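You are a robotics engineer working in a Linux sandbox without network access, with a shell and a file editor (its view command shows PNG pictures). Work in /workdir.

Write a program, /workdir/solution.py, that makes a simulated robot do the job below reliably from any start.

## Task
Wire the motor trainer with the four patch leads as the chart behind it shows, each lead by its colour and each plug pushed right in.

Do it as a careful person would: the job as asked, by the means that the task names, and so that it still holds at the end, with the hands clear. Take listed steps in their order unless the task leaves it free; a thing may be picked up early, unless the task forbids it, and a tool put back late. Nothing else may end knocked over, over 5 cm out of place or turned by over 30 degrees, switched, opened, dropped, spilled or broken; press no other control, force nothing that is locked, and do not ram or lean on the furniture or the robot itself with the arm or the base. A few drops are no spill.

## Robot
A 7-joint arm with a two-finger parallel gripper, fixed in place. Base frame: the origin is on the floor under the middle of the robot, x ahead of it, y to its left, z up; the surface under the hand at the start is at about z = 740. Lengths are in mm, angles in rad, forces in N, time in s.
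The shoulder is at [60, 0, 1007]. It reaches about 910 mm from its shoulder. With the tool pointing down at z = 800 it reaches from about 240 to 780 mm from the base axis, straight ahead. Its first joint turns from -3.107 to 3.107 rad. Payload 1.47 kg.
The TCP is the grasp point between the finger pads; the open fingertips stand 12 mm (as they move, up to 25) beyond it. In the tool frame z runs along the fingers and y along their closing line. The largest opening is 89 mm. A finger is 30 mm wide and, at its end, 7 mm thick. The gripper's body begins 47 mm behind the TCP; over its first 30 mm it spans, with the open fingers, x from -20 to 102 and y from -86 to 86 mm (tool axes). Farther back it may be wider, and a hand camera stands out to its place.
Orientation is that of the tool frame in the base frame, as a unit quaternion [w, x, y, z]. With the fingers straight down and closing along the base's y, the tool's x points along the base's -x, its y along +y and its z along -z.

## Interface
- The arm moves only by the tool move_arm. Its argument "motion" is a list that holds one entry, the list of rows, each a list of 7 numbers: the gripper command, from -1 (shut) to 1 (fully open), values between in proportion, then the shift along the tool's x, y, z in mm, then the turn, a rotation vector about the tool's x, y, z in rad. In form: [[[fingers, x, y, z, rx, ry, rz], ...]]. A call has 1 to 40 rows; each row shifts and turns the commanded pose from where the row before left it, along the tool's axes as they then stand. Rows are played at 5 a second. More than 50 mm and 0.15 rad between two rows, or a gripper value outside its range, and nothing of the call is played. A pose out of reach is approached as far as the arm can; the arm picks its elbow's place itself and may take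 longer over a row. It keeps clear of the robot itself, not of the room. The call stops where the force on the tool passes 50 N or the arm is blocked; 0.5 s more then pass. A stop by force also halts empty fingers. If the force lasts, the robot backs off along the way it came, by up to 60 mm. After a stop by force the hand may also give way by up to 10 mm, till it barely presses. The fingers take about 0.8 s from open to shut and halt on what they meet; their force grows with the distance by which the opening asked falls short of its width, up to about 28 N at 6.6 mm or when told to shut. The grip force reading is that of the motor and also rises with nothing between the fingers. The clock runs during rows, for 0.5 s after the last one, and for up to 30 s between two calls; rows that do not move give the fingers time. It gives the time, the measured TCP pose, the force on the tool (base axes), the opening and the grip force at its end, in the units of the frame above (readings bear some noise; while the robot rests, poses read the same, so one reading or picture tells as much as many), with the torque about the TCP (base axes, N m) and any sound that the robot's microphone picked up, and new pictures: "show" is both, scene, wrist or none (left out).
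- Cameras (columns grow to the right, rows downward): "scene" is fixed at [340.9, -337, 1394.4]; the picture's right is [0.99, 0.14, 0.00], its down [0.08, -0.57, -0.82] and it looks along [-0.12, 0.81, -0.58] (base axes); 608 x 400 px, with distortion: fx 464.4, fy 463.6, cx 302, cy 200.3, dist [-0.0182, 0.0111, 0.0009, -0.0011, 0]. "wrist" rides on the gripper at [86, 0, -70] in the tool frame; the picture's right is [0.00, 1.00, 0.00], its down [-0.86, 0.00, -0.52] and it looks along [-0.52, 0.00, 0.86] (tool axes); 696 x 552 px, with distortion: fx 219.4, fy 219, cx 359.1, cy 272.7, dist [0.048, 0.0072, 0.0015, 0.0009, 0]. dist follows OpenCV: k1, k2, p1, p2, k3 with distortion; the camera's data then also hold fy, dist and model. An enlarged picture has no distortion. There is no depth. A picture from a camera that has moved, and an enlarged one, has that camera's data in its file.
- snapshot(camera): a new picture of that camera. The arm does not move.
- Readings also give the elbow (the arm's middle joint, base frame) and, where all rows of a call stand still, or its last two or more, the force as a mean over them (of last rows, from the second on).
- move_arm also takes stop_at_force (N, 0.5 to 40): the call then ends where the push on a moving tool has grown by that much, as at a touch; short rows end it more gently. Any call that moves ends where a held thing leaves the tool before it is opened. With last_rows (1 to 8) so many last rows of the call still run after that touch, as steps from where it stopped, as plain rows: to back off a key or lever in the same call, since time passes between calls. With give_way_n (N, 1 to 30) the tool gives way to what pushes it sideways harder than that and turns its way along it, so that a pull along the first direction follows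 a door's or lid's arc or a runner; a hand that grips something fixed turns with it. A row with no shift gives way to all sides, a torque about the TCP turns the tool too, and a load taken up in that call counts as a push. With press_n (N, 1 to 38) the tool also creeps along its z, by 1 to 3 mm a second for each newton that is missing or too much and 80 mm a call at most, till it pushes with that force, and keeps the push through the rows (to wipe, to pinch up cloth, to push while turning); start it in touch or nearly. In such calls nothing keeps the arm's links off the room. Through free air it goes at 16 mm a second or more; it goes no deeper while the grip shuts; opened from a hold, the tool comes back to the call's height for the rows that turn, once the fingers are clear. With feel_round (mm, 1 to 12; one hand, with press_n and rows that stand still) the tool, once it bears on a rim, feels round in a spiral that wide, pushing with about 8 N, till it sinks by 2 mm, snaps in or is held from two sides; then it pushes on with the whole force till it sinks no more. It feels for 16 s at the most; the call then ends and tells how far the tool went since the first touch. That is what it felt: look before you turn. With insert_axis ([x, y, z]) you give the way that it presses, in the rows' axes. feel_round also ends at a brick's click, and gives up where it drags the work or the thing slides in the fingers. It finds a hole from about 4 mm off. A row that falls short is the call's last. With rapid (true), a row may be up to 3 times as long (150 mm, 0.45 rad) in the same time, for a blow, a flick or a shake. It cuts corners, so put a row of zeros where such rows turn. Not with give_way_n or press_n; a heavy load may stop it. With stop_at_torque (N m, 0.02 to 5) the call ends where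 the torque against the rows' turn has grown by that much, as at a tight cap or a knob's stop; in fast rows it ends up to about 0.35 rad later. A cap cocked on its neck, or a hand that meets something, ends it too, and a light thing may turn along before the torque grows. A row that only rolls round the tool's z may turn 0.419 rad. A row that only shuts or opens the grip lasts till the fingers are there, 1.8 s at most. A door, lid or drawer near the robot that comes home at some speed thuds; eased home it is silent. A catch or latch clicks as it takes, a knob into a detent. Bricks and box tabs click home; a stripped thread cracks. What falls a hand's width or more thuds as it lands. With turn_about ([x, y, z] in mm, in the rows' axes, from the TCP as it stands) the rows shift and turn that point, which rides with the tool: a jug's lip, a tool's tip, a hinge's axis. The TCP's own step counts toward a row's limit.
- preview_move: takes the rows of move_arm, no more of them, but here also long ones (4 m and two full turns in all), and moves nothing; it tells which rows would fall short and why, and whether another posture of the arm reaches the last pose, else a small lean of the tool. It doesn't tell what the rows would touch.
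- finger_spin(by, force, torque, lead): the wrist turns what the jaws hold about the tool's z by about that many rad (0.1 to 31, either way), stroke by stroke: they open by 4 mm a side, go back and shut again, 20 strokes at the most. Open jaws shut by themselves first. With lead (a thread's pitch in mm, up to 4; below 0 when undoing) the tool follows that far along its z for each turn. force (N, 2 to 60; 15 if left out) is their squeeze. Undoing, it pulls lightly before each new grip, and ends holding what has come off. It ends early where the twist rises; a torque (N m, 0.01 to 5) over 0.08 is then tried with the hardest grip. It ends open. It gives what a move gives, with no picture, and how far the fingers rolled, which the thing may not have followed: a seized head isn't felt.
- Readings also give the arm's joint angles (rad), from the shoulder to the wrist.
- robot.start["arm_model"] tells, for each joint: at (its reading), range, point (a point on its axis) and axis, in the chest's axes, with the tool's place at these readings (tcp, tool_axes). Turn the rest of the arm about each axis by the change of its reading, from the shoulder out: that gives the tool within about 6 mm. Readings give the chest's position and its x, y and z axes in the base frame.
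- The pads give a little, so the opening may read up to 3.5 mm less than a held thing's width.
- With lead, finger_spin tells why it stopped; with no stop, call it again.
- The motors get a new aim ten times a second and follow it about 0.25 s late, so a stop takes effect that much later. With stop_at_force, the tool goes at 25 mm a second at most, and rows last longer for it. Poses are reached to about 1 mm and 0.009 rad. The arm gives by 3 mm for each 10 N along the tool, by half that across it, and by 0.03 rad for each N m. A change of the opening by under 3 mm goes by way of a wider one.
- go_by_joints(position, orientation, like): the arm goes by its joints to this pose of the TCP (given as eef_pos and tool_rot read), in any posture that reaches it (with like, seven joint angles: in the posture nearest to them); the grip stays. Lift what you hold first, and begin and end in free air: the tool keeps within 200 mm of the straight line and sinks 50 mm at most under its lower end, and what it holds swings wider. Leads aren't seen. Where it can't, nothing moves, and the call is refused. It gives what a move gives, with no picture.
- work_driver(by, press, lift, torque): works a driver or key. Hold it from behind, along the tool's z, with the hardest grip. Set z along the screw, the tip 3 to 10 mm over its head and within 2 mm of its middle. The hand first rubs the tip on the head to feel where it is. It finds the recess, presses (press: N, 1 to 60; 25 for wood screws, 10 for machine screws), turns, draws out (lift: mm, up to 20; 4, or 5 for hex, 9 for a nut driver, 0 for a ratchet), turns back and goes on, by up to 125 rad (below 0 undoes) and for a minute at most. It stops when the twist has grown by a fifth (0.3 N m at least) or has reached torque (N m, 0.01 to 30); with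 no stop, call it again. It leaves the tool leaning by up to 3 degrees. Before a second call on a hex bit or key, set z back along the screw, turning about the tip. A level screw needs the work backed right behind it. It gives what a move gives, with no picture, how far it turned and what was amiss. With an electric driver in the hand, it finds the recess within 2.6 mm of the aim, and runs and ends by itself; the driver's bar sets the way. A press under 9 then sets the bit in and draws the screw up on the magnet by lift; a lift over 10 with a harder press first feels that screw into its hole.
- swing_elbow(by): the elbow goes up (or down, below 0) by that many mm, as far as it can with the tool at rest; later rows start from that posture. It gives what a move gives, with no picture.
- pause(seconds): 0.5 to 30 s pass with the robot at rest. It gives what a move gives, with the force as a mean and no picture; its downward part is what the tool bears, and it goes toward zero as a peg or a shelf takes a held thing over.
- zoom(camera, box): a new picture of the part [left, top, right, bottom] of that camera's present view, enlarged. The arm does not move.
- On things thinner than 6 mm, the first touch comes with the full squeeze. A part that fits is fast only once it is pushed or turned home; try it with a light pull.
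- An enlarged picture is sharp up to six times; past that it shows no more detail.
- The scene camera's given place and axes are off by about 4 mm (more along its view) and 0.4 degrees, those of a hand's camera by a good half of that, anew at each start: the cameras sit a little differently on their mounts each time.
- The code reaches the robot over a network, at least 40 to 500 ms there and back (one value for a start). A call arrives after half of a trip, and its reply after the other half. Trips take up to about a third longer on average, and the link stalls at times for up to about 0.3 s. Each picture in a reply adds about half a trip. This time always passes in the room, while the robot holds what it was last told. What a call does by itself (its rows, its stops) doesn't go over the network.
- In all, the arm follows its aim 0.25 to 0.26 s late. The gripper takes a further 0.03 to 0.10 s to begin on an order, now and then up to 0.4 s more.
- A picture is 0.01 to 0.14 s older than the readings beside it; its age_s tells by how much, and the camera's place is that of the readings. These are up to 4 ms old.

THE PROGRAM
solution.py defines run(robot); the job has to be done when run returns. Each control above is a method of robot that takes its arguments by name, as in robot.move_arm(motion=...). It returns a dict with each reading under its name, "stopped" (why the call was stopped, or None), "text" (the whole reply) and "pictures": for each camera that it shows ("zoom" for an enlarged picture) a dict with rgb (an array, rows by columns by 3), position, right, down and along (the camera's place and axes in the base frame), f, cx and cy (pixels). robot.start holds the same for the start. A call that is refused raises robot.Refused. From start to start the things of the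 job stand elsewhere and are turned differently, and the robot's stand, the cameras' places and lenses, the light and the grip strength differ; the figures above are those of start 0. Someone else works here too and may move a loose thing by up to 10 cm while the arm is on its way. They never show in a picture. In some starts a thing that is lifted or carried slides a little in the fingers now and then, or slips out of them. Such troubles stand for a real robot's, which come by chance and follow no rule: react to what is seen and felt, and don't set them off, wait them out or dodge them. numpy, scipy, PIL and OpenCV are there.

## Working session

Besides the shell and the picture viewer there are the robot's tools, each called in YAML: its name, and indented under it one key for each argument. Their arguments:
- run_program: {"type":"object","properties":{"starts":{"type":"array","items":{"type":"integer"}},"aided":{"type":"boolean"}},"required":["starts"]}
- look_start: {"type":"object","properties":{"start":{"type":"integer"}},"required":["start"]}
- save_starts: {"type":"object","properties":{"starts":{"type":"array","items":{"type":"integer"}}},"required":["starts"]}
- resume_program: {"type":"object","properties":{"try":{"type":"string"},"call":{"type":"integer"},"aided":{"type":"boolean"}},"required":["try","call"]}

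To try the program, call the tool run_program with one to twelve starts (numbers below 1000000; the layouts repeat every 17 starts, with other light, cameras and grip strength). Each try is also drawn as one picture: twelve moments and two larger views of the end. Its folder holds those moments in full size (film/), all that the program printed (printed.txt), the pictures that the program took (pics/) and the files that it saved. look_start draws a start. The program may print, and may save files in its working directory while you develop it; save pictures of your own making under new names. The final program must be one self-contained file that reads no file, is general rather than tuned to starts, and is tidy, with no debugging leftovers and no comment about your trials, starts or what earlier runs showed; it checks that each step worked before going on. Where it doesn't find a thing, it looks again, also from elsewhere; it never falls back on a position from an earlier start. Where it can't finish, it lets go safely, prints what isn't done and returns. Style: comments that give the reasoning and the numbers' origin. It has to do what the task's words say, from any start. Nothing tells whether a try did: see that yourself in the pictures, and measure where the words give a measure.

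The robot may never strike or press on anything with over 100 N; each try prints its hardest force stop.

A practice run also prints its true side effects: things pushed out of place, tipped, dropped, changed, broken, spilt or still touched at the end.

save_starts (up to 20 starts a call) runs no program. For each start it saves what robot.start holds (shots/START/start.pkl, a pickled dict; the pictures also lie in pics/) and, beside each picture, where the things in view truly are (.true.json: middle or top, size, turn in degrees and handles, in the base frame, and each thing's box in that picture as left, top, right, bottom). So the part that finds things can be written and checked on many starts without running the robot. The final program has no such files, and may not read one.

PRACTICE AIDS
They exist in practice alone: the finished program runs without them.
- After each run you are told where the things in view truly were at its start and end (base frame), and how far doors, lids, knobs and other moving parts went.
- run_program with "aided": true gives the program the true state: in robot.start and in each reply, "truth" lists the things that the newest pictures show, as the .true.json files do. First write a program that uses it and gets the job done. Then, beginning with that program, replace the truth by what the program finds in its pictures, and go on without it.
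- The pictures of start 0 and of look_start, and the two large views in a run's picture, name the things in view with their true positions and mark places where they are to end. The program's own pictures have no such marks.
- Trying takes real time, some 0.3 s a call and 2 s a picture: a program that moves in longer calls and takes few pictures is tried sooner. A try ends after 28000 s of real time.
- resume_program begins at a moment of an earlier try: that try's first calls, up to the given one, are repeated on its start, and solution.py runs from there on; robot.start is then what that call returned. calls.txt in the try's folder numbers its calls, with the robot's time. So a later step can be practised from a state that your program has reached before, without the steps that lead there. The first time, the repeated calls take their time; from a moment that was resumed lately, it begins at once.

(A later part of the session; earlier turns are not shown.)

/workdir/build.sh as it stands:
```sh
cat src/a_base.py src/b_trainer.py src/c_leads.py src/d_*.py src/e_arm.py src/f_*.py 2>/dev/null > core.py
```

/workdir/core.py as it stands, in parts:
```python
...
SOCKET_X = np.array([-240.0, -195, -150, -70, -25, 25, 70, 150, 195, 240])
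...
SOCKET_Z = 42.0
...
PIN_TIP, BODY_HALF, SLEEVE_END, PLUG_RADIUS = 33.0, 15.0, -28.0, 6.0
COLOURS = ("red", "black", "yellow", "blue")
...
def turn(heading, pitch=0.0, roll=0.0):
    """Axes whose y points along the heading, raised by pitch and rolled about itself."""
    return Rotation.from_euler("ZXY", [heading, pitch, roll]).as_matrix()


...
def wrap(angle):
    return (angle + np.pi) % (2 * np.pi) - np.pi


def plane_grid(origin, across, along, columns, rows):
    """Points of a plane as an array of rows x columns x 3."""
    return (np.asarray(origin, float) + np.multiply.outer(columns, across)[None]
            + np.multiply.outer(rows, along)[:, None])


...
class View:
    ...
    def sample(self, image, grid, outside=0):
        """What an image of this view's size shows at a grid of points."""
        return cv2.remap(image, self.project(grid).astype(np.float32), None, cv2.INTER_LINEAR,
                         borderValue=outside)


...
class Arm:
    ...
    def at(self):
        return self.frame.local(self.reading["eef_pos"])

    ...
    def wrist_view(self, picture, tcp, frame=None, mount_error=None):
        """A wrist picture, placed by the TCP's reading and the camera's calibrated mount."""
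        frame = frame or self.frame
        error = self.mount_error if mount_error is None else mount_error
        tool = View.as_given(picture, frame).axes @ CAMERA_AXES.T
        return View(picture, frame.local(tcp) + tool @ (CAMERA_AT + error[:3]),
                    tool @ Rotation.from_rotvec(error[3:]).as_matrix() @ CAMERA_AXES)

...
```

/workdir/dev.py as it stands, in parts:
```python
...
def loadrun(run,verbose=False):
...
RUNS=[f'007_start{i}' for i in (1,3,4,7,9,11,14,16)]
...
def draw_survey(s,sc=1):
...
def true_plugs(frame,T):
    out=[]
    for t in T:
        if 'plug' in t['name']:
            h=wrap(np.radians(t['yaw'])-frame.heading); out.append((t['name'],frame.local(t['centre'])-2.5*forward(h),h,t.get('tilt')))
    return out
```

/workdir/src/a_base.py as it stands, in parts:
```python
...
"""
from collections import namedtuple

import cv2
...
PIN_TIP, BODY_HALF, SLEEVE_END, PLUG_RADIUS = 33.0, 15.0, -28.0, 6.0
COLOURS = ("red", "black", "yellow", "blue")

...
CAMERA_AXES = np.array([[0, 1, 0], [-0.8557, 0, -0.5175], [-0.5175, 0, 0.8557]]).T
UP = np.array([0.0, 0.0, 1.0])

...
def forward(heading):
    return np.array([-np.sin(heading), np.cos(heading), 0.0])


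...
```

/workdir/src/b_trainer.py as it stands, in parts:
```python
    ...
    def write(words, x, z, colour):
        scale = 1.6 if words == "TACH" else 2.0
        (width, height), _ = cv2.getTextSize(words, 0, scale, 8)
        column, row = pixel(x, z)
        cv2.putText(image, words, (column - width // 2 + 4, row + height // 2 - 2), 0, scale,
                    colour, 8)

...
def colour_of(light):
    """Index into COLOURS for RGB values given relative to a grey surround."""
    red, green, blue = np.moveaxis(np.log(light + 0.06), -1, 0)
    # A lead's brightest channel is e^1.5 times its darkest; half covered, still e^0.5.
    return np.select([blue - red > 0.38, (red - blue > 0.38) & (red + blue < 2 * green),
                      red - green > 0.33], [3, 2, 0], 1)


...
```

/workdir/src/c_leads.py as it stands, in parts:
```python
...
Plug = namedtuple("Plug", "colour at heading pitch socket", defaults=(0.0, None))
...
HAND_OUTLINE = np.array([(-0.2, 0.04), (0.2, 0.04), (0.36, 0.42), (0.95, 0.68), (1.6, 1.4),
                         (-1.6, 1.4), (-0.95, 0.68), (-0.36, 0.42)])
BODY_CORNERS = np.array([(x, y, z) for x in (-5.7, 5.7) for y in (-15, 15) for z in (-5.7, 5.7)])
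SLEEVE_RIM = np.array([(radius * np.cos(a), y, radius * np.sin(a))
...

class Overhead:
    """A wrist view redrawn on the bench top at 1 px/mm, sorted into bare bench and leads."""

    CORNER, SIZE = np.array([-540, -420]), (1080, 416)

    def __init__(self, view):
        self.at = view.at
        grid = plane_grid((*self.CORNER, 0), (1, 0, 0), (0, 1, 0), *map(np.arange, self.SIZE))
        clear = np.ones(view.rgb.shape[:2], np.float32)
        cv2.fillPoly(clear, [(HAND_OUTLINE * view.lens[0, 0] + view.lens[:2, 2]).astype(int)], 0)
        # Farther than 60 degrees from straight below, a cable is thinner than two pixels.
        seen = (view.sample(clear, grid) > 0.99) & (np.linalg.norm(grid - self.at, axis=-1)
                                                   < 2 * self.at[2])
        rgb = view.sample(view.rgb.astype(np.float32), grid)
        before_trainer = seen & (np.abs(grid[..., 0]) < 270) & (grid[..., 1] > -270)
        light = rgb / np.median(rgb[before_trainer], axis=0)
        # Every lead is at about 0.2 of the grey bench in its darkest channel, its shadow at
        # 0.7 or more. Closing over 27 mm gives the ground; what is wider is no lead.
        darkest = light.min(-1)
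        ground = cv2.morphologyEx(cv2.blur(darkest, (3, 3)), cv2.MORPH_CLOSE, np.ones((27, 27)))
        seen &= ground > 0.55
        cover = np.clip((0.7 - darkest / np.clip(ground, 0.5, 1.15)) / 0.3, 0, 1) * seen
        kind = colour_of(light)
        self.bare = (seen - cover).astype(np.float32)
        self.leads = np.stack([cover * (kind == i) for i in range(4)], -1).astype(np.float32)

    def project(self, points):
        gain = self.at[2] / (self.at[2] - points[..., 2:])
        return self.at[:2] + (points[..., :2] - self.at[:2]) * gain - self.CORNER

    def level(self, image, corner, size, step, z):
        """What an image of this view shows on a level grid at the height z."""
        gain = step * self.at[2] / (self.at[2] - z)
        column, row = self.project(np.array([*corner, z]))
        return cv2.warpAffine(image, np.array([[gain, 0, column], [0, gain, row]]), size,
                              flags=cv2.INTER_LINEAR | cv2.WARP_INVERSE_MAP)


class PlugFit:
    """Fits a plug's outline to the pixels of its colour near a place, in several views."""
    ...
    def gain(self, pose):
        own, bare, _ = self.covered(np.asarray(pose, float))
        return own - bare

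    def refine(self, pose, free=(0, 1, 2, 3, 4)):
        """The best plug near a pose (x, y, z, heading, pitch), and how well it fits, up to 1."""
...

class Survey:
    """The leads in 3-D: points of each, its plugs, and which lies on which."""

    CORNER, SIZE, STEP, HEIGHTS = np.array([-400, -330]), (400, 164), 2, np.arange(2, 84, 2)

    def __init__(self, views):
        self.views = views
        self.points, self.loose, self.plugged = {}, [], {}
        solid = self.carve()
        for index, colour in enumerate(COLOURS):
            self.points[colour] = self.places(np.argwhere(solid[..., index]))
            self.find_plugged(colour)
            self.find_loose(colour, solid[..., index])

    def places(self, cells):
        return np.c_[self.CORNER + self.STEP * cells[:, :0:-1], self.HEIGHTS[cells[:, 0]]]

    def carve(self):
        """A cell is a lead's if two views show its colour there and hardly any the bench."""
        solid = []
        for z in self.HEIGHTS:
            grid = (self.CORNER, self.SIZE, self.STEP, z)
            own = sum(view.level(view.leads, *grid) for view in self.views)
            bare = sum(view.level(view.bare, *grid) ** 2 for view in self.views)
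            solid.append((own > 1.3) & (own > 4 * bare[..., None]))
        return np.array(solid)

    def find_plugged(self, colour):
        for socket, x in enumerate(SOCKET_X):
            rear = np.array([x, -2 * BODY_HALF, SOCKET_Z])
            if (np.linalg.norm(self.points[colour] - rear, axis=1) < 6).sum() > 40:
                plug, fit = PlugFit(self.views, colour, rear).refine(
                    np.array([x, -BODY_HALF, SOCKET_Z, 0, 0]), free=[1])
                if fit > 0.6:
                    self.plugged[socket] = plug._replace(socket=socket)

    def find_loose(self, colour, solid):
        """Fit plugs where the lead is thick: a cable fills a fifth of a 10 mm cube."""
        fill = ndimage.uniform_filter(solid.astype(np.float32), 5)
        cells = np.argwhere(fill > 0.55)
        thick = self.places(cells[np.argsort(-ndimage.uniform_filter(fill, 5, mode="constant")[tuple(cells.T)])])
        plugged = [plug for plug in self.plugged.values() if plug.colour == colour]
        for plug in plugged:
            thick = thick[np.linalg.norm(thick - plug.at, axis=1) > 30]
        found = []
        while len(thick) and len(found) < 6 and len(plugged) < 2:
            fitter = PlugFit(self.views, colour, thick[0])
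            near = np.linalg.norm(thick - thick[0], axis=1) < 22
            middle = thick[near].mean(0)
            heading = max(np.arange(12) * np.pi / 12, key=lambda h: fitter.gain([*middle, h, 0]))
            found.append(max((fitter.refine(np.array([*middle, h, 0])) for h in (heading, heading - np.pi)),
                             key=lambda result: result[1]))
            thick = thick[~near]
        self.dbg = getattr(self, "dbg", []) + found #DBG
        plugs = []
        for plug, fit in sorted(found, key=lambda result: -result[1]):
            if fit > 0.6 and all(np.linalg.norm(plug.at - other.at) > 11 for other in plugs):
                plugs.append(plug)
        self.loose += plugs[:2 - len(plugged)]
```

View /workdir/tmp/m.png

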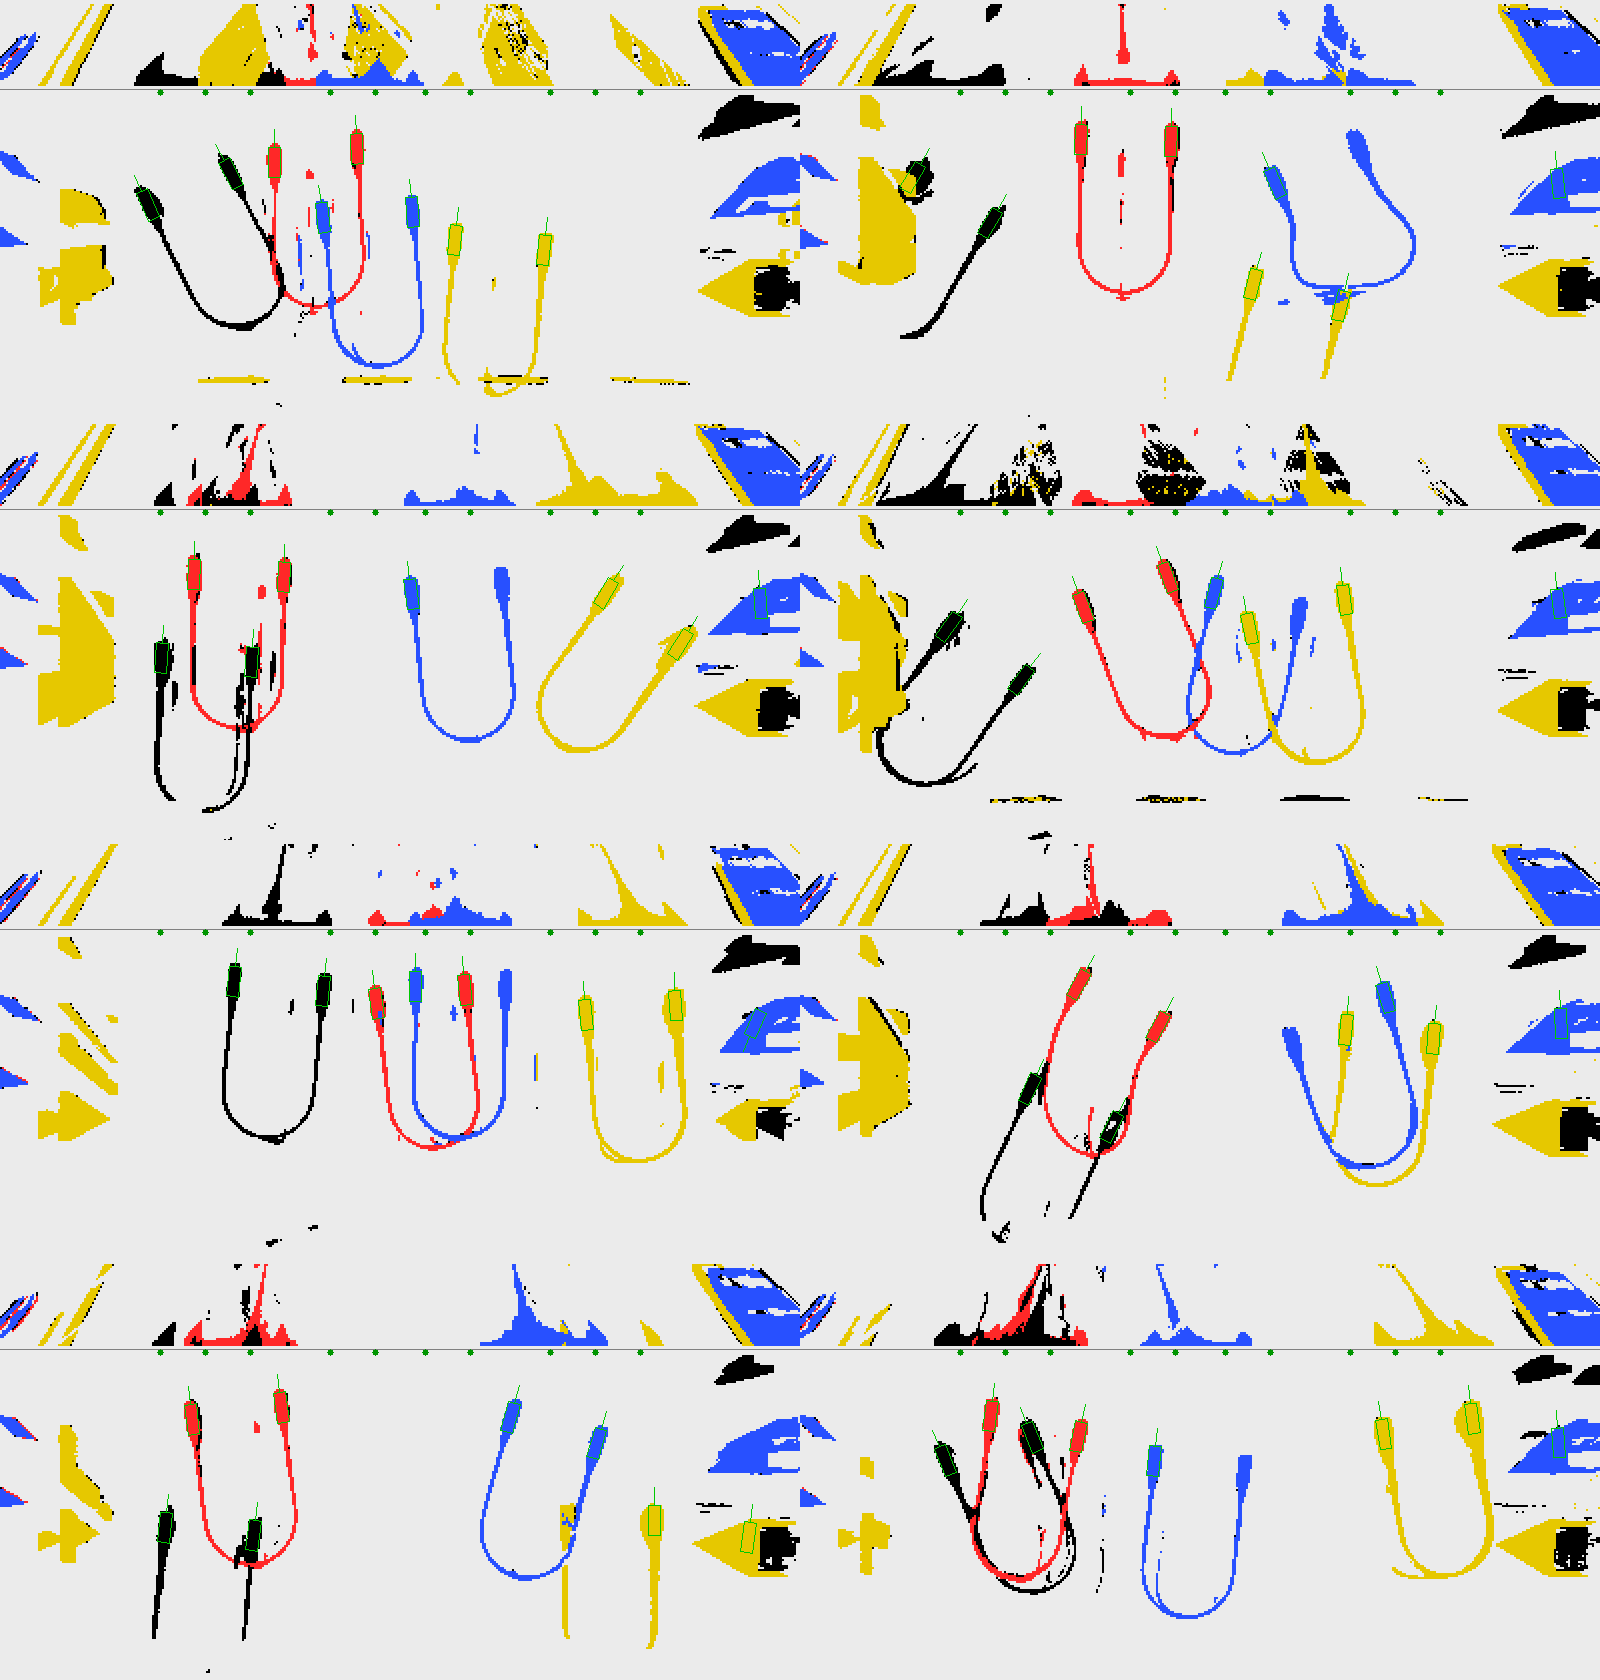

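View /workdir/tmp/o.png

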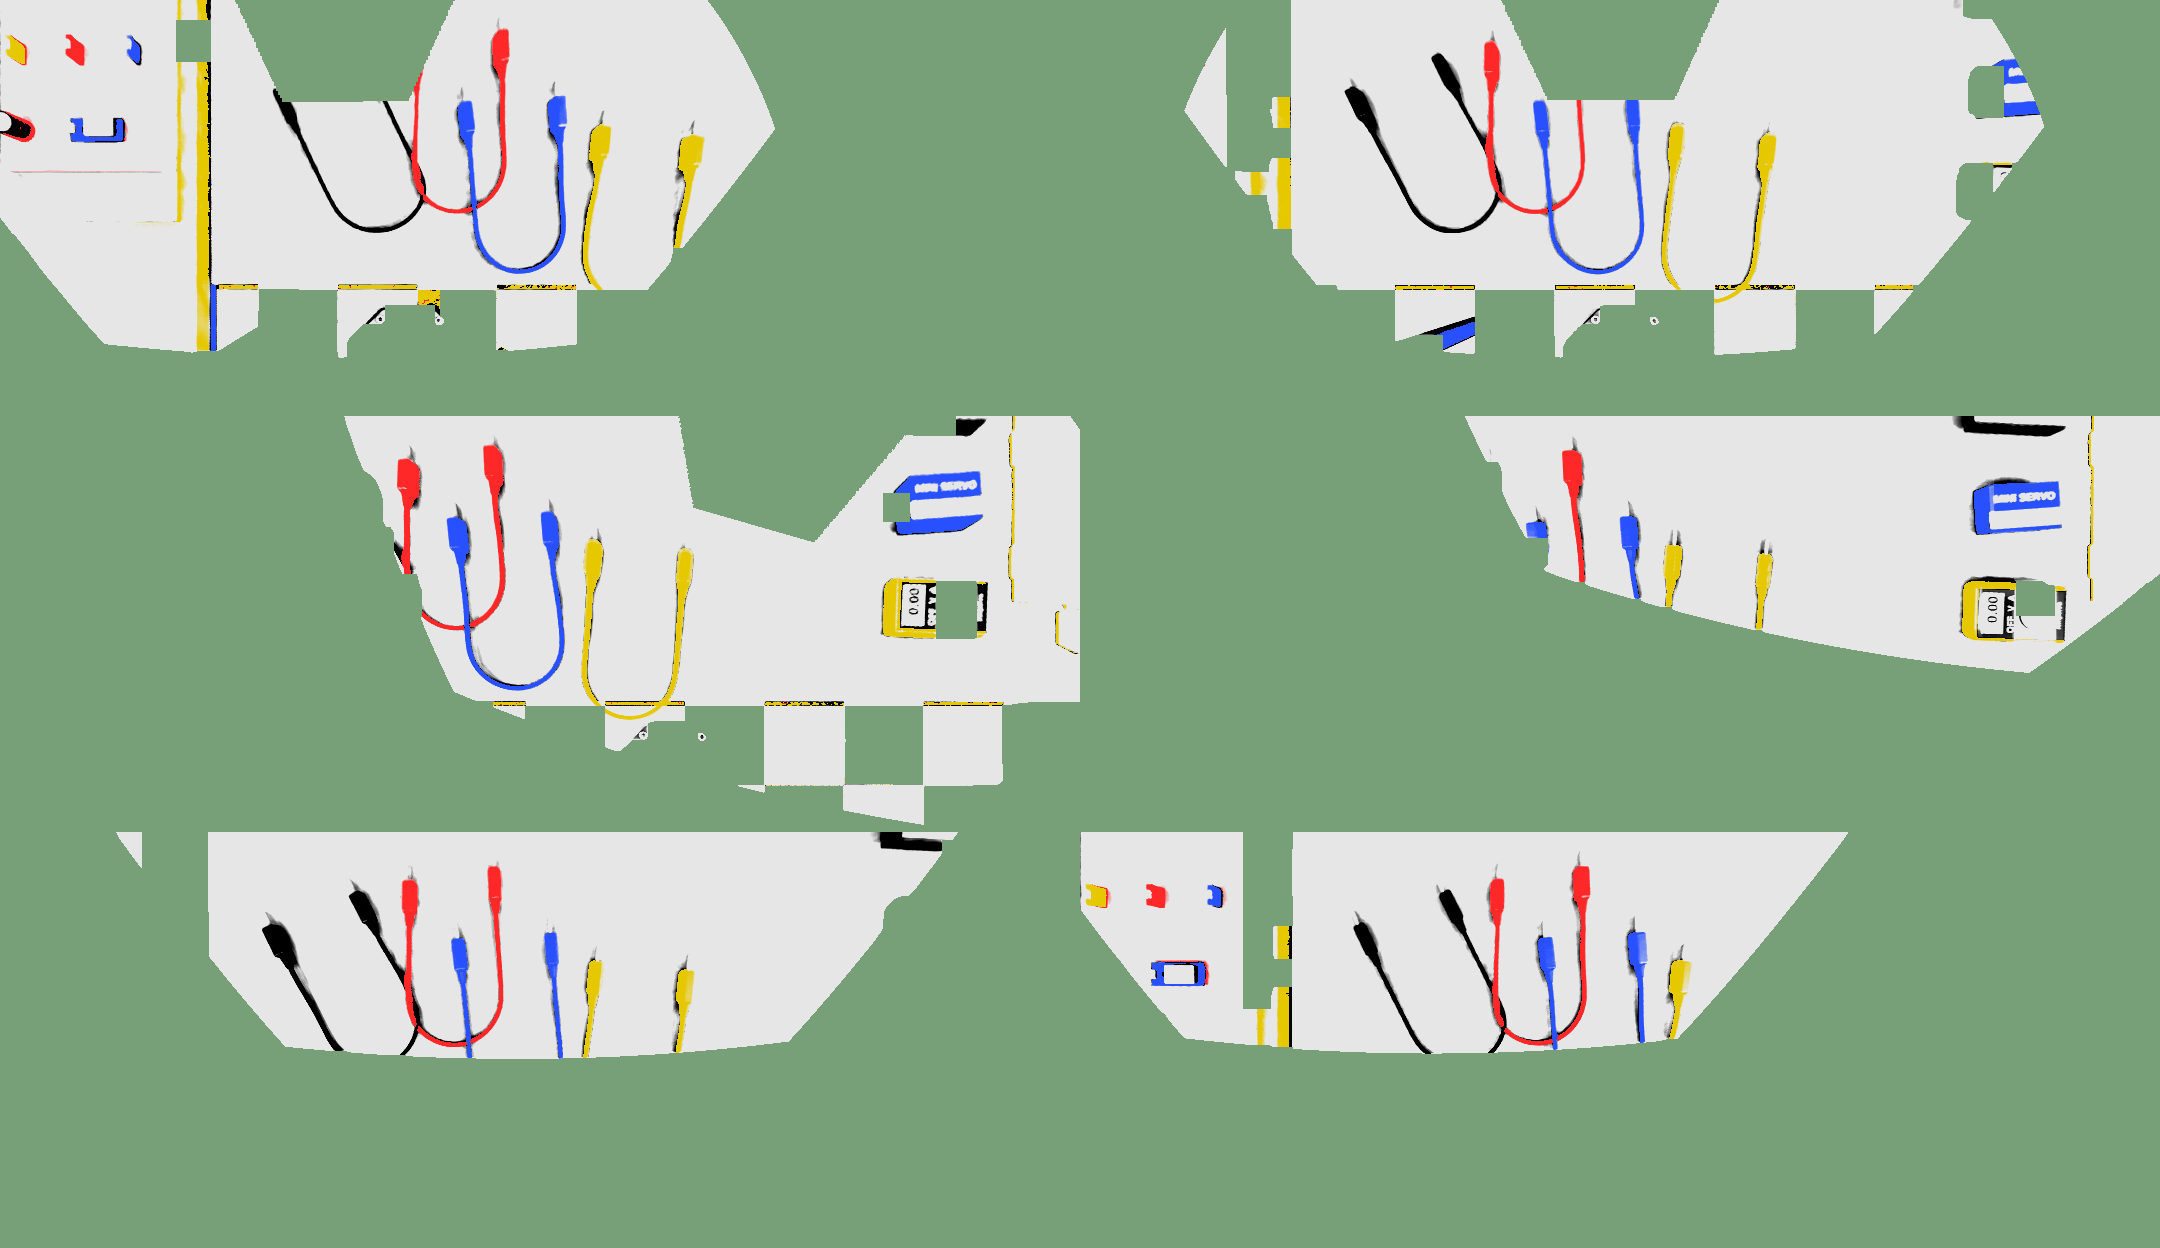

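```bash
cd /workdir && cat > tmp/t3.py <<'E'
import sys; sys.path.insert(0,'.')
from dev import *
rows=[]
for r,c in ((RUNS[0],(-250,-115)),(RUNS[1],(-285,-88)),(RUNS[0],(55,-150)),(RUNS[5],(-85,-195)),(RUNS[6],(168,-178)),(RUNS[2],(280,-135))):
    arm,shots,T,ok=loadrun(r); row=[]
    for s in shots[1:7]:
        v=arm.wrist_view(*s); g=plane_grid((*c,6),(1,0,0),(0,-1,0),np.arange(-100,100)*.4,np.arange(-80,90)*.4); row.append(v.sample(v.rgb,g))
    rows.append(np.hstack(row))
cv2.imwrite('tmp/m.png',np.vstack(rows)[...,::-1])
E
python tmp/t3.py
```

```text
(no output)
```

View /workdir/tmp/m.png

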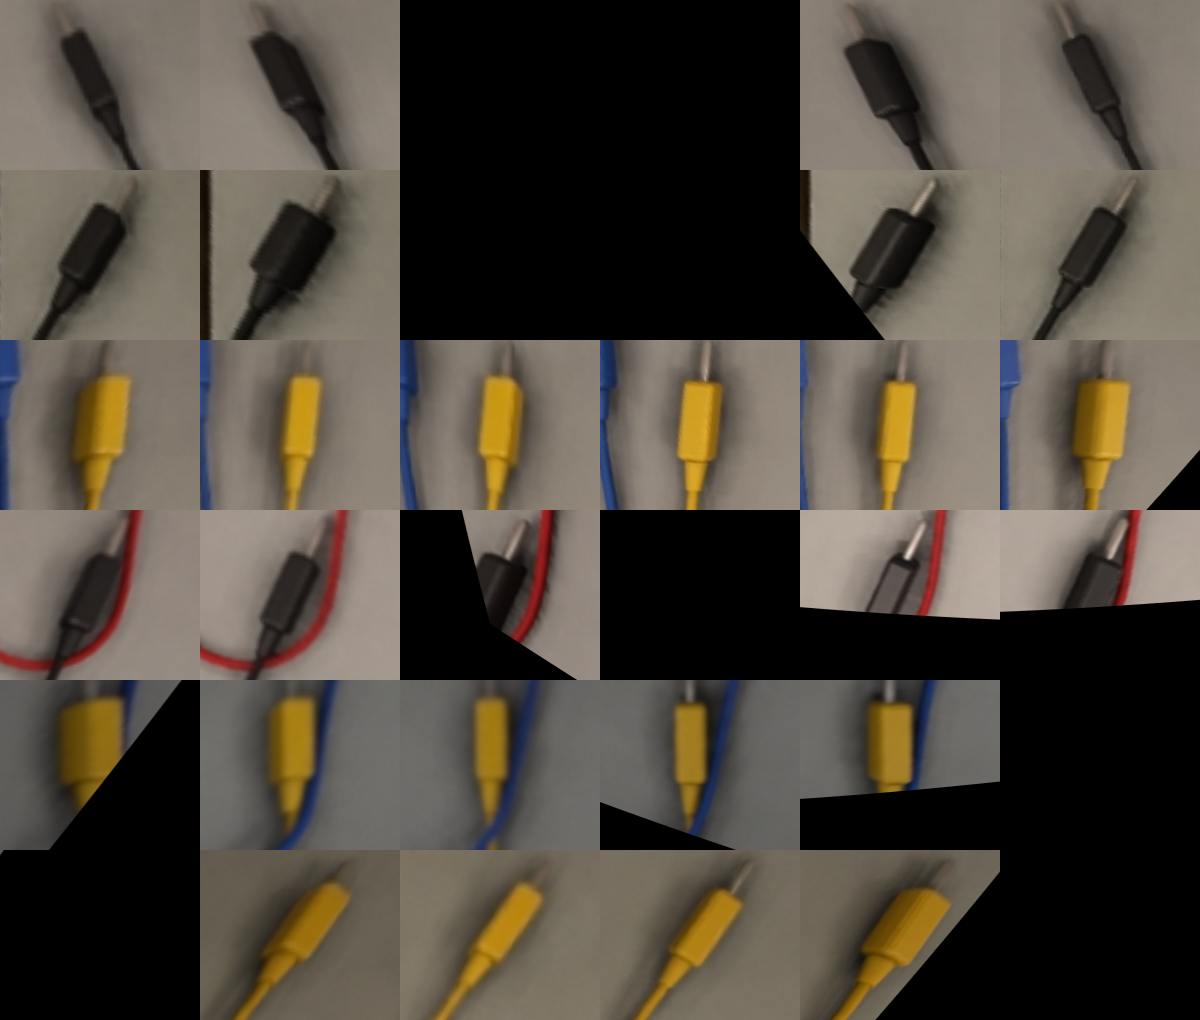

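```bash
cd /workdir && python - <<'E'
s=open('src/c_leads.py').read()
a=s.index('class Overhead'); b=s.index('    def project(self, points):\n        gain')
s=s[:a]+'''class Overhead:
    """A wrist view redrawn on the bench top at 1 px/mm, sorted into bare bench and leads.

    What is neither stays unknown, as does all outside the area (|x|, -y at most).
    """

    def __init__(self, view, area=FREE_BENCH):
        self.at, self.corner = view.at, -np.array(area)
        grid = plane_grid((0, 0, 0), (1, 0, 0), (0, 1, 0), np.arange(-area[0], area[0]),
                          np.arange(-area[1], -3))
        clear = np.ones(view.rgb.shape[:2], np.float32)
        cv2.fillPoly(clear, [(HAND_OUTLINE * view.lens[0, 0] + view.lens[:2, 2]).astype(int)], 0)
        # Farther than 65 degrees from straight below, a cable is thinner than two pixels.
        seen = (view.sample(clear, grid) > 0.99) & (np.linalg.norm(grid - self.at, axis=-1)
                                                   < 2.4 * self.at[2])
        rgb = view.sample(view.rgb.astype(np.float32), grid)
        light = rgb / np.median(rgb[seen], axis=0) if seen.any() else rgb
        # The ratio of brightest to darkest channel is 1 on the bench and e^1.5 on a lead.
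        vivid = np.log((light.max(-1) + 0.06) / (light.min(-1) + 0.06))
        coloured = np.clip((vivid - 0.35) / 0.4, 0, 1)
        # The black lead has 0.25 of the ground's brightness, shadows 0.5 or more. The ground
        # is what remains without the dark things up to 27 mm wide.
        grey = light.max(-1)
        ground = cv2.morphologyEx(cv2.blur(grey, (3, 3)), cv2.MORPH_CLOSE, np.ones((27, 27)))
        grey = grey / np.clip(ground, 0.5, 1.1)
        black = np.clip((0.54 - grey) / 0.16, 0, 1) * (1 - cv2.dilate(coloured, np.ones((5, 5))))
        seen &= ground > 0.5
        kind = colour_of(light)
        self.leads = np.dstack([seen * (black if colour == "black" else coloured * (kind == i))
                                for i, colour in enumerate(COLOURS)]).astype(np.float32)
        self.bare = (seen * (1 - coloured) * np.clip((grey - 0.42) / 0.25, 0, 1)).astype(np.float32)

'''+s[b:]
s=s.replace("gain - self.CORNER\n\n    def level","gain - self.corner\n\n    def level")
s=s.replace("BODY_CORNERS = np","FREE_BENCH = (322, 283)         # free of other things: 55 mm past the trainer's ends, 283 before it\nBODY_CORNERS = np")
a=s.index('class Survey')
s=s[:a]+'''class Survey:
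    """The leads in 3-D: the points of each, and its plugs."""

    CORNER, SIZE, STEP, HEIGHTS = np.array([-400, -330]), (400, 164), 2, np.arange(2, 90, 2)

    def __init__(self, views):
        self.views = views
        self.points, self.loose, self.plugged = {}, [], {}
        support = self.carve()
        for index, colour in enumerate(COLOURS):
            solid = support[..., index] > 0
            points = self.places(np.argwhere(solid))
            self.find_plugged(colour, points)
            self.find_loose(colour, solid)
            self.points[colour] = self.without_ghosts(points, support[..., index][solid])

    def places(self, cells):
        return np.c_[self.CORNER + self.STEP * cells[:, :0:-1], self.HEIGHTS[cells[:, 0]]] * 1.0

    def carve(self):
        """A cell is a lead's if two views show its colour there and hardly any the bench."""
        support = []
        for z in self.HEIGHTS:
            grid = (self.CORNER, self.SIZE, self.STEP, z)
            own = sum(view.level(view.leads, *grid) for view in self.views)
            bare = sum(view.level(view.bare, *grid) ** 2 for view in self.views)[..., None]
            support.append((own - bare) * ((own > 1.5) & (own > 3.5 * bare)))
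        return np.array(support)

    def without_ghosts(self, points, support):
        """Rays to different parts of a lead also cross in mid-air. A true point is the best
        supported one on its ray in most views; of equals the lowest, as leads sag."""
        support = support - 0.015 * points[:, 2]
        votes = np.zeros(len(points))
        for view in self.views:
            pixels = np.round(view.project(points)).astype(int)
            inside = np.flatnonzero(((pixels >= 0) & (pixels < view.bare.shape[::-1])).all(1))
            columns, rows = pixels[inside].T
            best = np.zeros(view.bare.shape)
            np.maximum.at(best, (rows, columns), support[inside])
            best = cv2.dilate(best, np.ones((3, 3)))[rows, columns]
            votes[inside] += view.leads[rows, columns].sum(1) * np.where(support[inside] > best - 0.4, 1, -1)
        points = points[votes > 0]
        return points[cKDTree(points).query_ball_point(points, 8, return_length=True) >= 4]

    def find_plugged(self, colour, points):
        for socket, x in enumerate(SOCKET_X):
            rear = np.array([x, -2 * BODY_HALF, SOCKET_Z])
            if (np.linalg.norm(points - rear, axis=1) < 6).sum() > 40:
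                plug, fit = PlugFit(self.views, colour, rear).refine(
                    np.array([x, -BODY_HALF, SOCKET_Z, 0, 0]), free=[1])
                if fit > 0.6:
                    self.plugged[socket] = plug._replace(socket=socket)

    def find_loose(self, colour, solid):
        """Fit plugs where the lead is thick: a cable fills a fifth of a 10 mm cube."""
        fill = ndimage.uniform_filter(solid.astype(np.float32), 5, mode="constant")
        cells = np.argwhere(fill > 0.6)
        thick = self.places(cells[np.argsort(-fill[fill > 0.6])])
        plugs = [plug for plug in self.plugged.values() if plug.colour == colour]
        for plug in plugs:
            thick = thick[np.linalg.norm(thick - plug.at, axis=1) > 30]
        found = []
        while len(thick) and len(found) < 8 and len(plugs) < 2:
            distance = np.linalg.norm(thick - thick[0], axis=1)
            middle = thick[distance < 26].mean(0)
            fitter = PlugFit(self.views, colour, middle)
            heading = max(np.arange(12) * np.pi / 12, key=lambda h: fitter.gain([*middle, h, 0]))
            found.append(max((fitter.refine(np.array([*middle, h, 0])) for h in (heading, heading - np.pi)),
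                             key=lambda result: result[1]))
            thick = thick[(distance > 16) & (np.linalg.norm(thick - found[-1][0].at, axis=1) > 26)]
        self.dbg = getattr(self, "dbg", []) + found #DBG
        for plug, fit in sorted(found, key=lambda result: -result[1]):
            if fit > 0.6 and len(plugs) < 2 and all(np.linalg.norm(plug.at - other.at) > 11 for other in plugs):
                plugs.append(plug)
                self.loose.append(plug)

    def lies_on(self, upper, lower):
        """Whether one lead lies across another, and so fills gaps in the other's image."""
        def in_gaps(view, front, back):
            front, back = (view.leads[..., COLOURS.index(colour)] for colour in (front, back))
            disc = cv2.getStructuringElement(cv2.MORPH_ELLIPSE, (25, 25))
            return (front * cv2.morphologyEx(back, cv2.MORPH_CLOSE, disc)).sum()

        return sum(in_gaps(view, upper, lower) - 0.5 * in_gaps(view, lower, upper) for view in self.views) > 10


'''
open('src/c_leads.py','w').write(s)
E
sh build.sh
cat > tmp/t2.py <<'E'
import sys; sys.path.insert(0,'.')
from dev import *
ims=[]
for r in RUNS:
    arm,shots,T,ok=loadrun(r)
    t=time.time(); vs=[Overhead(arm.wrist_view(*s)) for s in shots[1:7]]; t1=time.time(); s=Survey(vs); print(r,round(t1-t,1),round(time.time()-t1,1),' '.join(f'{p.colour[:3]}{f:.2f}' for p,f in s.dbg),[(a,b) for a in COLOURS for b in COLOURS if a!=b and s.lies_on(a,b)])
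    tp=true_plugs(arm.frame,T);E=[]
    for p in s.loose:
        n,a,h,tl=min(tp,key=lambda q:np.linalg.norm(q[1]-p.at)); E.append([*((p.at-a)@turn(h)),np.degrees(wrap(p.heading-h)),np.degrees(p.pitch)])
    print('   ',len(E),np.round(np.mean(E,0),1),np.round(np.abs(E).max(0),1))
    ims.append(draw_survey(s)[:380,70:730])
cv2.imwrite('tmp/m.png',cv2.resize(np.vstack([np.hstack(ims[i:i+2]) for i in range(0,8,2)])[...,::-1],None,fx=.75,fy=.75,interpolation=cv2.INTER_AREA))
E
python tmp/t2.py
```

```text
007_start1 0.3 1.8 red0.79 red0.83 red0.09 red-0.14 bla0.86 bla0.87 yel0.93 yel0.92 blu0.84 blu0.83 [('blue', 'red')]
    8 [ 0.6 -0.5 -0.4  0.5 -0.8] [2.4 3.2 2.1 1.1 2.4]
007_start3 0.3 1.7 red0.91 red0.91 red0.19 bla0.84 bla0.86 bla0.18 yel0.95 yel0.95 blu0.84 blu0.87 []
    8 [ 0.6  0.6 -0.8  0.1 -0.8] [1.2 1.  1.6 0.7 2. ]
007_start4 0.3 2.3 red0.92 red0.90 red0.14 bla0.85 bla0.78 bla-0.01 yel0.94 yel0.94 yel0.94 yel0.95 yel0.94 blu0.88 blu0.89 []
    8 [ 0.3  0.4 -1.   0.4 -0.5] [1.  0.7 1.7 2.  3.6]
007_start7 0.3 2.2 red0.90 red0.87 bla0.83 bla0.82 yel0.93 yel0.93 yel0.93 yel0.93 blu0.85 blu0.85 [('red', 'blue'), ('yellow', 'blue'), ('blue', 'red')]
    8 [-0.   0.9 -1.2 -0.  -1.5] [1.1 1.7 2.4 1.2 3.3]
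007_start9 0.3 1.9 red0.83 red0.85 bla0.75 bla0.79 yel0.91 yel0.91 yel0.94 blu0.78 blu0.81 [('blue', 'red')]
    8 [ 0.1  0.2 -0.7  0.1 -1.2] [0.5 1.2 1.6 1.2 1.9]
007_start11 0.3 1.6 red0.83 red0.86 bla0.77 bla0.73 yel0.91 yel0.93 blu0.81 blu0.86 [('red', 'black')]
    8 [ 0.3  0.8 -0.7 -0.2 -0.5] [1.6 1.7 1.3 0.4 2.6]
007_start14 0.3 1.6 red0.88 red0.92 bla0.69 bla0.72 yel0.93 yel0.94 yel0.93 blu0.84 blu0.84 [('red', 'black')]
    8 [ 0.   0.7 -0.9 -0.1 -0.7] [0.9 1.7 2.5 1.5 1.6]
007_start16 0.3 2.4 red0.85 red0.88 red0.13 red0.17 bla0.95 bla0.93 bla0.95 yel0.94 yel0.94 yel0.94 yel0.93 yel0.94 blu0.89 blu0.87 [('red', 'black')]
    8 [ 0.3  0.8 -1.1 -0.2 -0.5] [1.4 1.2 1.8 0.9 5.6]
```

View /workdir/tmp/m.png

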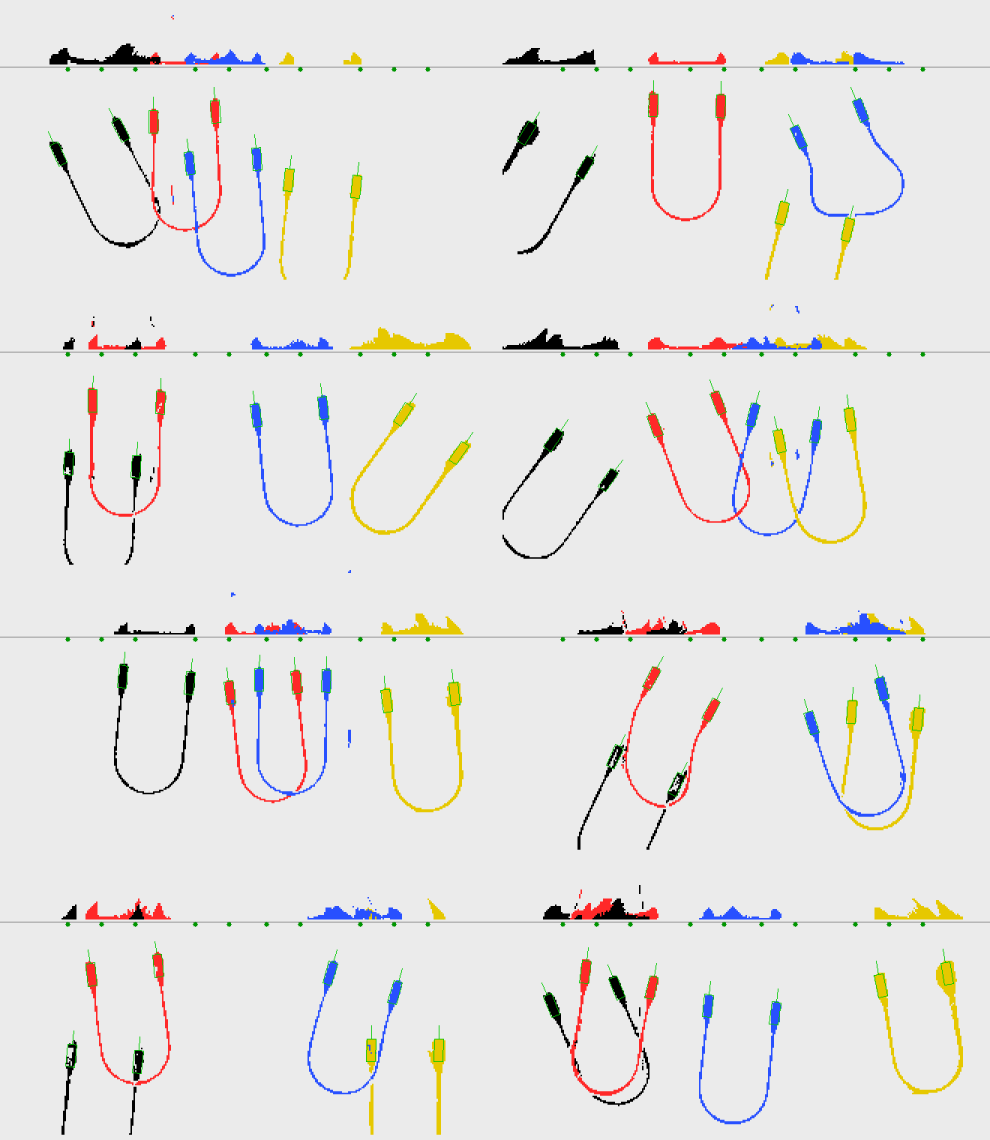

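```bash
cd /workdir && python - <<'E'
s=open('src/c_leads.py').read()
a=s.index('    def lies_on')
open('src/c_leads.py','w').write(s[:a]+'\n')
s=open('src/a_base.py').read()
s=s.replace("from collections import namedtuple\n","from collections import Counter, namedtuple\nfrom itertools import permutations\n")
s=s.replace('''COLOURS = ("red"''','''CABLE_LENGTH = 290.0
COLOURS = ("red"''')
s=s.replace('''UP = np.array''','''OPENING = 21.0                  # to straddle a plug with 4.5 mm to spare on each side
GRIP_BACK = 4.5                 # behind the body's middle, so the fingers end short of the face
UP = np.array''')
open('src/a_base.py','w').write(s)
E
cat > src/d_plan.py <<'E'
# ---------------------------------------------------------------- planning
# A plugged-in lead hangs in a loop over the bench. Fingers that reach past it for another
# plug would trap it and pull it out, so the leads are taken in an order that avoids this, and
# a plug that would still end under a loop is first laid aside. Poses here are arrays
# (..., 3) of x, y and heading.

SPOTS = np.array([(x, y, heading) for x in range(-280, 281, 20) for y in range(-75, -240, -32)
                  for heading in (-0.5, 0, 0.5)], float)


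def pose_of(plug):
    return np.array([*plug.at[:2], plug.heading])


def socket_pose(socket):
    return np.array([SOCKET_X[socket], -BODY_HALF, 0.0])


def beside(pose, right, ahead):
    """The point so far to the right of a pose and ahead of it."""
    cos, sin = np.cos(pose[..., 2]), np.sin(pose[..., 2])
    return pose[..., :2] + np.stack([right * cos - ahead * sin, right * sin + ahead * cos], -1)


def room(pose, points, length=15.0):
    """The gap between the open fingers at a plug's pose and the nearest of points (..., n, 2)."""
    offsets = points[..., :2] - beside(pose, 0, -GRIP_BACK)[..., None, :]
    cos, sin = np.cos(pose[..., 2:]), np.sin(pose[..., 2:])
    across = offsets[..., 0] * cos + offsets[..., 1] * sin
    along = offsets[..., 1] * cos - offsets[..., 0] * sin
    return np.maximum(np.abs(across) - OPENING / 2 - 7, np.abs(along) - length).min(-1, initial=99)


def shortfall(gap, wanted):
    """0 for a gap as wide as wanted, rising to 1 for none."""
    return np.clip(1 - gap / wanted, 0, 1)


def loop_between(left, right):
    """Points (..., 40, 2) of a smooth curve of the cable's length that joins two plugs."""
    t, k = np.linspace(0, 1, 40)[:, None], np.arange(6)
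    weights = np.array([1, 5, 10, 10, 5, 1]) * t ** k * (1 - t) ** (5 - k)
    left, right = np.broadcast_arrays(left, right)
    depth = np.full(left.shape[:-1], 100.0)
    for _ in range(6):
        curve = weights @ np.stack([beside(pose, 0, SLEEVE_END - share * depth) for pose, share in (
            (left, 0), (left, 0.6), (left, 1), (right, 1), (right, 0.6), (right, 0))], -2)
        length = np.linalg.norm(np.diff(curve, axis=-2), axis=-1).sum(-1)
        depth = np.maximum(depth + 0.7 * (CABLE_LENGTH - length), 10)
    return curve


def strain(left, right):
    """The cost, in moves, of putting a lead's plugs at two poses.

    The cable bends no tighter than about 30 mm radius. Where such bends and the straight
    between them take over 200 mm of it, it begins to swing the other plug round and drag it;
    where the plugs pass each other, it twists.
    """
    reach = beside(right, -30, SLEEVE_END) - beside(left, 30, SLEEVE_END)
    needed = np.linalg.norm(reach, axis=-1) + 30 * (np.pi + right[..., 2] - left[..., 2])
    mean = (left[..., 2] + right[..., 2]) / 2
    passing = -15 - reach[..., 0] * np.cos(mean) - reach[..., 1] * np.sin(mean)
    return np.minimum((np.maximum(needed - 200, 0) / 45) ** 2 + (np.maximum(passing, 0) / 15) ** 2, 5)


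class Lead:
    """A lead's two plugs and sockets, left (0) and right (1), and what lies round it."""

    def __init__(self, survey, colour, sockets):
        self.sockets, self.goals = sockets, [socket_pose(socket) for socket in sockets]
        first, second = (plug for plug in [*survey.plugged.values(), *survey.loose] if plug.colour == colour)
        if first.socket in sockets:
            in_order = first.socket == sockets[0]
        else:
            in_order = np.cross(second.at - first.at, forward(first.heading) + forward(second.heading))[2] > 0
        self.plugs = [first, second] if in_order else [second, first]
        self.poses = [pose_of(plug) for plug in self.plugs]
        self.free_ends = [end for end in (0, 1) if self.plugs[end].socket != sockets[end]]
        self.loop = loop_between(*self.goals)
        self.points = survey.points[colour]
        self.others = np.concatenate([survey.points[other] for other in COLOURS if other != colour])
        # A spot needs room for the fingers, the pin and the sleeve, and straight is best.
        self.spot_costs = (1 + 6 * shortfall(room(SPOTS, self.others, 38), 10)
                           + 0.3 * np.abs(SPOTS[:, 2]))

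    @staticmethod
    def strain(end, pose, partner):
        return strain(partner, pose) if end else strain(pose, partner)

    def next_move(self, grip_costs):
        """(plug, socket or pose) to begin the cheapest way in: directly, or, where the
        cable is too short for that, by way of one or two spots on the bench."""
        options = []
        for end in self.free_ends:
            plug, partner, partner_goal = self.plugs[end], self.poses[1 - end], self.goals[1 - end]
            if len(self.free_ends) == 1:
                return plug, self.sockets[end]
            options.append((grip_costs[end] + self.strain(end, self.goals[end], partner), plug, self.sockets[end]))
            second_spot = (self.strain(end, SPOTS[:, None], SPOTS) + self.spot_costs
                           + self.strain(end, self.goals[end], SPOTS)).min(1)
            costs = (self.spot_costs + self.strain(end, SPOTS, partner)
                     + np.minimum(self.strain(end, SPOTS, partner_goal), second_spot))
            options.append((grip_costs[end] + costs.min(), plug, SPOTS[costs.argmin()]))
        return min(options, key=lambda option: option[0])[1:]

    def aside(self, end, loops, other_poses):
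        """The best spot for a plug that is clear of loops to come, and its cost."""
        partner = self.poses[1 - end]
        cable = loop_between(partner, SPOTS) if end else loop_between(SPOTS, partner)
        onward = np.minimum(self.strain(end, SPOTS, self.goals[1 - end]),
                            min(self.strain(end, self.goals[end], partner), 1.2))
        costs = (self.spot_costs + 2 * self.strain(end, SPOTS, partner) + 0.7 * onward
                 + 6 * shortfall(room(SPOTS, loops), 18)
                 + sum(2 * shortfall(room(pose, cable), 15) for pose in other_poses)
                 + np.linalg.norm(SPOTS[:, :2] - self.poses[end][:2], axis=1) / 200)
        return SPOTS[costs.argmin()], costs.min()


def plan(survey, wiring, failures):
    """The next move as (plug, socket or pose), or None if no lead in view needs one."""
    seen = Counter(plug.colour for plug in [*survey.plugged.values(), *survey.loose])
    leads = [Lead(survey, colour, wiring[colour]) for colour in COLOURS if seen[colour] == 2]
    leads = [lead for lead in leads if lead.free_ends]
    if not leads:
        return None

    def grip_cost(lead, end):
        high = lead.others[lead.others[:, 2] > 7]
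        return (4 * shortfall(room(lead.poses[end], high), 3) + shortfall(room(lead.poses[end], lead.others), 3)
                + failures.near(lead.plugs[end]))

    def covering(early, late, end):
        """How surely one lead's loop will cover another's plug; loops are known to 12 mm."""
        return shortfall(room(late.poses[end], early.loop), 12)

    grip_costs = {lead: {end: grip_cost(lead, end) for end in lead.free_ends} for lead in leads}
    before = {(early, late): sum(covering(early, late, end) * (1.5 + grip_costs[late][end]) for end in late.free_ends)
              + sum(2 * shortfall(room(early.poses[end], late.points), 3) for end in early.free_ends)
              for early, late in permutations(leads, 2)}
    # A lead that is half in is finished first, as its cable may cross before other sockets.
    order = min(permutations(leads), key=lambda order: (
        sum(grip_costs[order[0]].values()) + 2 * len(order[0].free_ends)
        + sum(before[early, late] for i, early in enumerate(order) for late in order[i + 1:])))
    first = order[0]
    for place, lead in enumerate(order[1:], 1):
        for end in lead.free_ends:
            if covering(first, lead, end) > 0.4 and grip_costs[lead][end] < 2:
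                spot, cost = lead.aside(end, np.concatenate([early.loop for early in order[:place]]), [
                    other.poses[e] for other in order if other is not lead for e in other.free_ends])
                if cost < 5:
                    return lead.plugs[end], spot
    return first.next_move(grip_costs[first])


class Failures(list):
    """The plugs, as they lay, whose move did not work."""

    def near(self, plug):
        return sum(old.colour == plug.colour and np.linalg.norm(old.at - plug.at) < 20 for old in self)


E
sh build.sh
cat > tmp/t4.py <<'E'
import sys; sys.path.insert(0,'.')
from dev import *
import json,glob
W={'red':[1,3],'black':[2,4],'yellow':[5,8],'blue':[6,7]}
def pts(ps):
    a,b=sorted(ps,key=lambda p:p.at[0]); c=loop_between(pose_of(a),pose_of(b))
    z=20 if a.socket is not None or b.socket is not None else 2
    return np.vstack([np.c_[c,np.full(len(c),z)]]+[p.at+BODY_CORNERS@turn(p.heading).T for p in ps])
for r in RUNS:
    arm,shots,T,ok=loadrun(r); s=Survey([Overhead(arm.wrist_view(*q)) for q in shots[1:7]]); out=[]; t=time.time()
    for k in range(20):
        m=plan(s,W,Failures())
        if m is None: break
        p,g=m; s.loose=[q for q in s.loose if q is not p]
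        if np.ndim(g)==0: s.plugged[g]=Plug(p.colour,np.array([SOCKET_X[g],-15,42]),0,0,g); out.append(f'{p.colour[:3]}>{g}')
        else: s.loose.append(Plug(p.colour,np.array([*g[:2],6]),g[2])); out.append(f'{p.colour[:3]}({p.at[0]:.0f},{p.at[1]:.0f})>({g[0]:.0f},{g[1]:.0f},{g[2]})')
        s.points[p.colour]=pts([q for q in s.loose+list(s.plugged.values()) if q.colour==p.colour])
    print(r,len(out),round((time.time()-t)/len(out),2),' '.join(out))
E
python tmp/t4.py
```

```text
007_start1 11 0.1 yel>5 yel>8 blu(12,-122)>(120,-75,-0.5) blu>6 blu>7 bla(-170,-83)>(-180,-171,-0.5) red>1 red>3 bla(-180,-171)>(-40,-107,-0.5) bla>2 bla>4
007_start3 10 0.11 red>3 red>1 bla(-211,-133)>(-120,-75,-0.5) bla>2 bla>4 blu>6 blu>7 yel(52,-194)>(20,-107,0.5) yel>8 yel>5
007_start4 10 0.15 bla(-149,-152)>(-80,-107,0.0) bla>2 bla>4 red>1 red>3 blu>7 blu>6 yel(207,-82)>(40,-139,0.5) yel>8 yel>5
007_start7 11 0.1 red>3 red>1 bla(-252,-116)>(-240,-75,0.5) bla>4 bla>2 yel(143,-89)>(200,-75,0.0) blu>7 yel(49,-118)>(120,-203,0.5) blu>6 yel>5 yel>8
007_start9 11 0.08 red(65,-59)>(0,-235,-0.5) blu>7 blu>6 yel(275,-75)>(240,-75,-0.5) yel>5 yel>8 bla>2 red(-24,-73)>(-180,-171,0.5) bla>4 red>3 red>1
007_start11 10 0.11 red>1 red>3 bla(-171,-159)>(-140,-75,0.0) bla>4 bla>2 yel(145,-99)>(20,-107,0.5) blu>6 blu>7 yel>8 yel>5
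007_start14 10 0.11 red>1 red>3 bla(-147,-185)>(-60,-171,-0.5) bla>2 bla>4 blu>6 blu>7 yel(165,-170)>(60,-171,0.5) yel>8 yel>5
007_start16 11 0.14 blu(43,-121)>(120,-107,0.0) blu>6 blu>7 bla(-168,-87)>(-40,-139,-0.5) red>1 red>3 bla>2 bla>4 yel(273,-68)>(240,-75,-0.5) yel>5 yel>8
```

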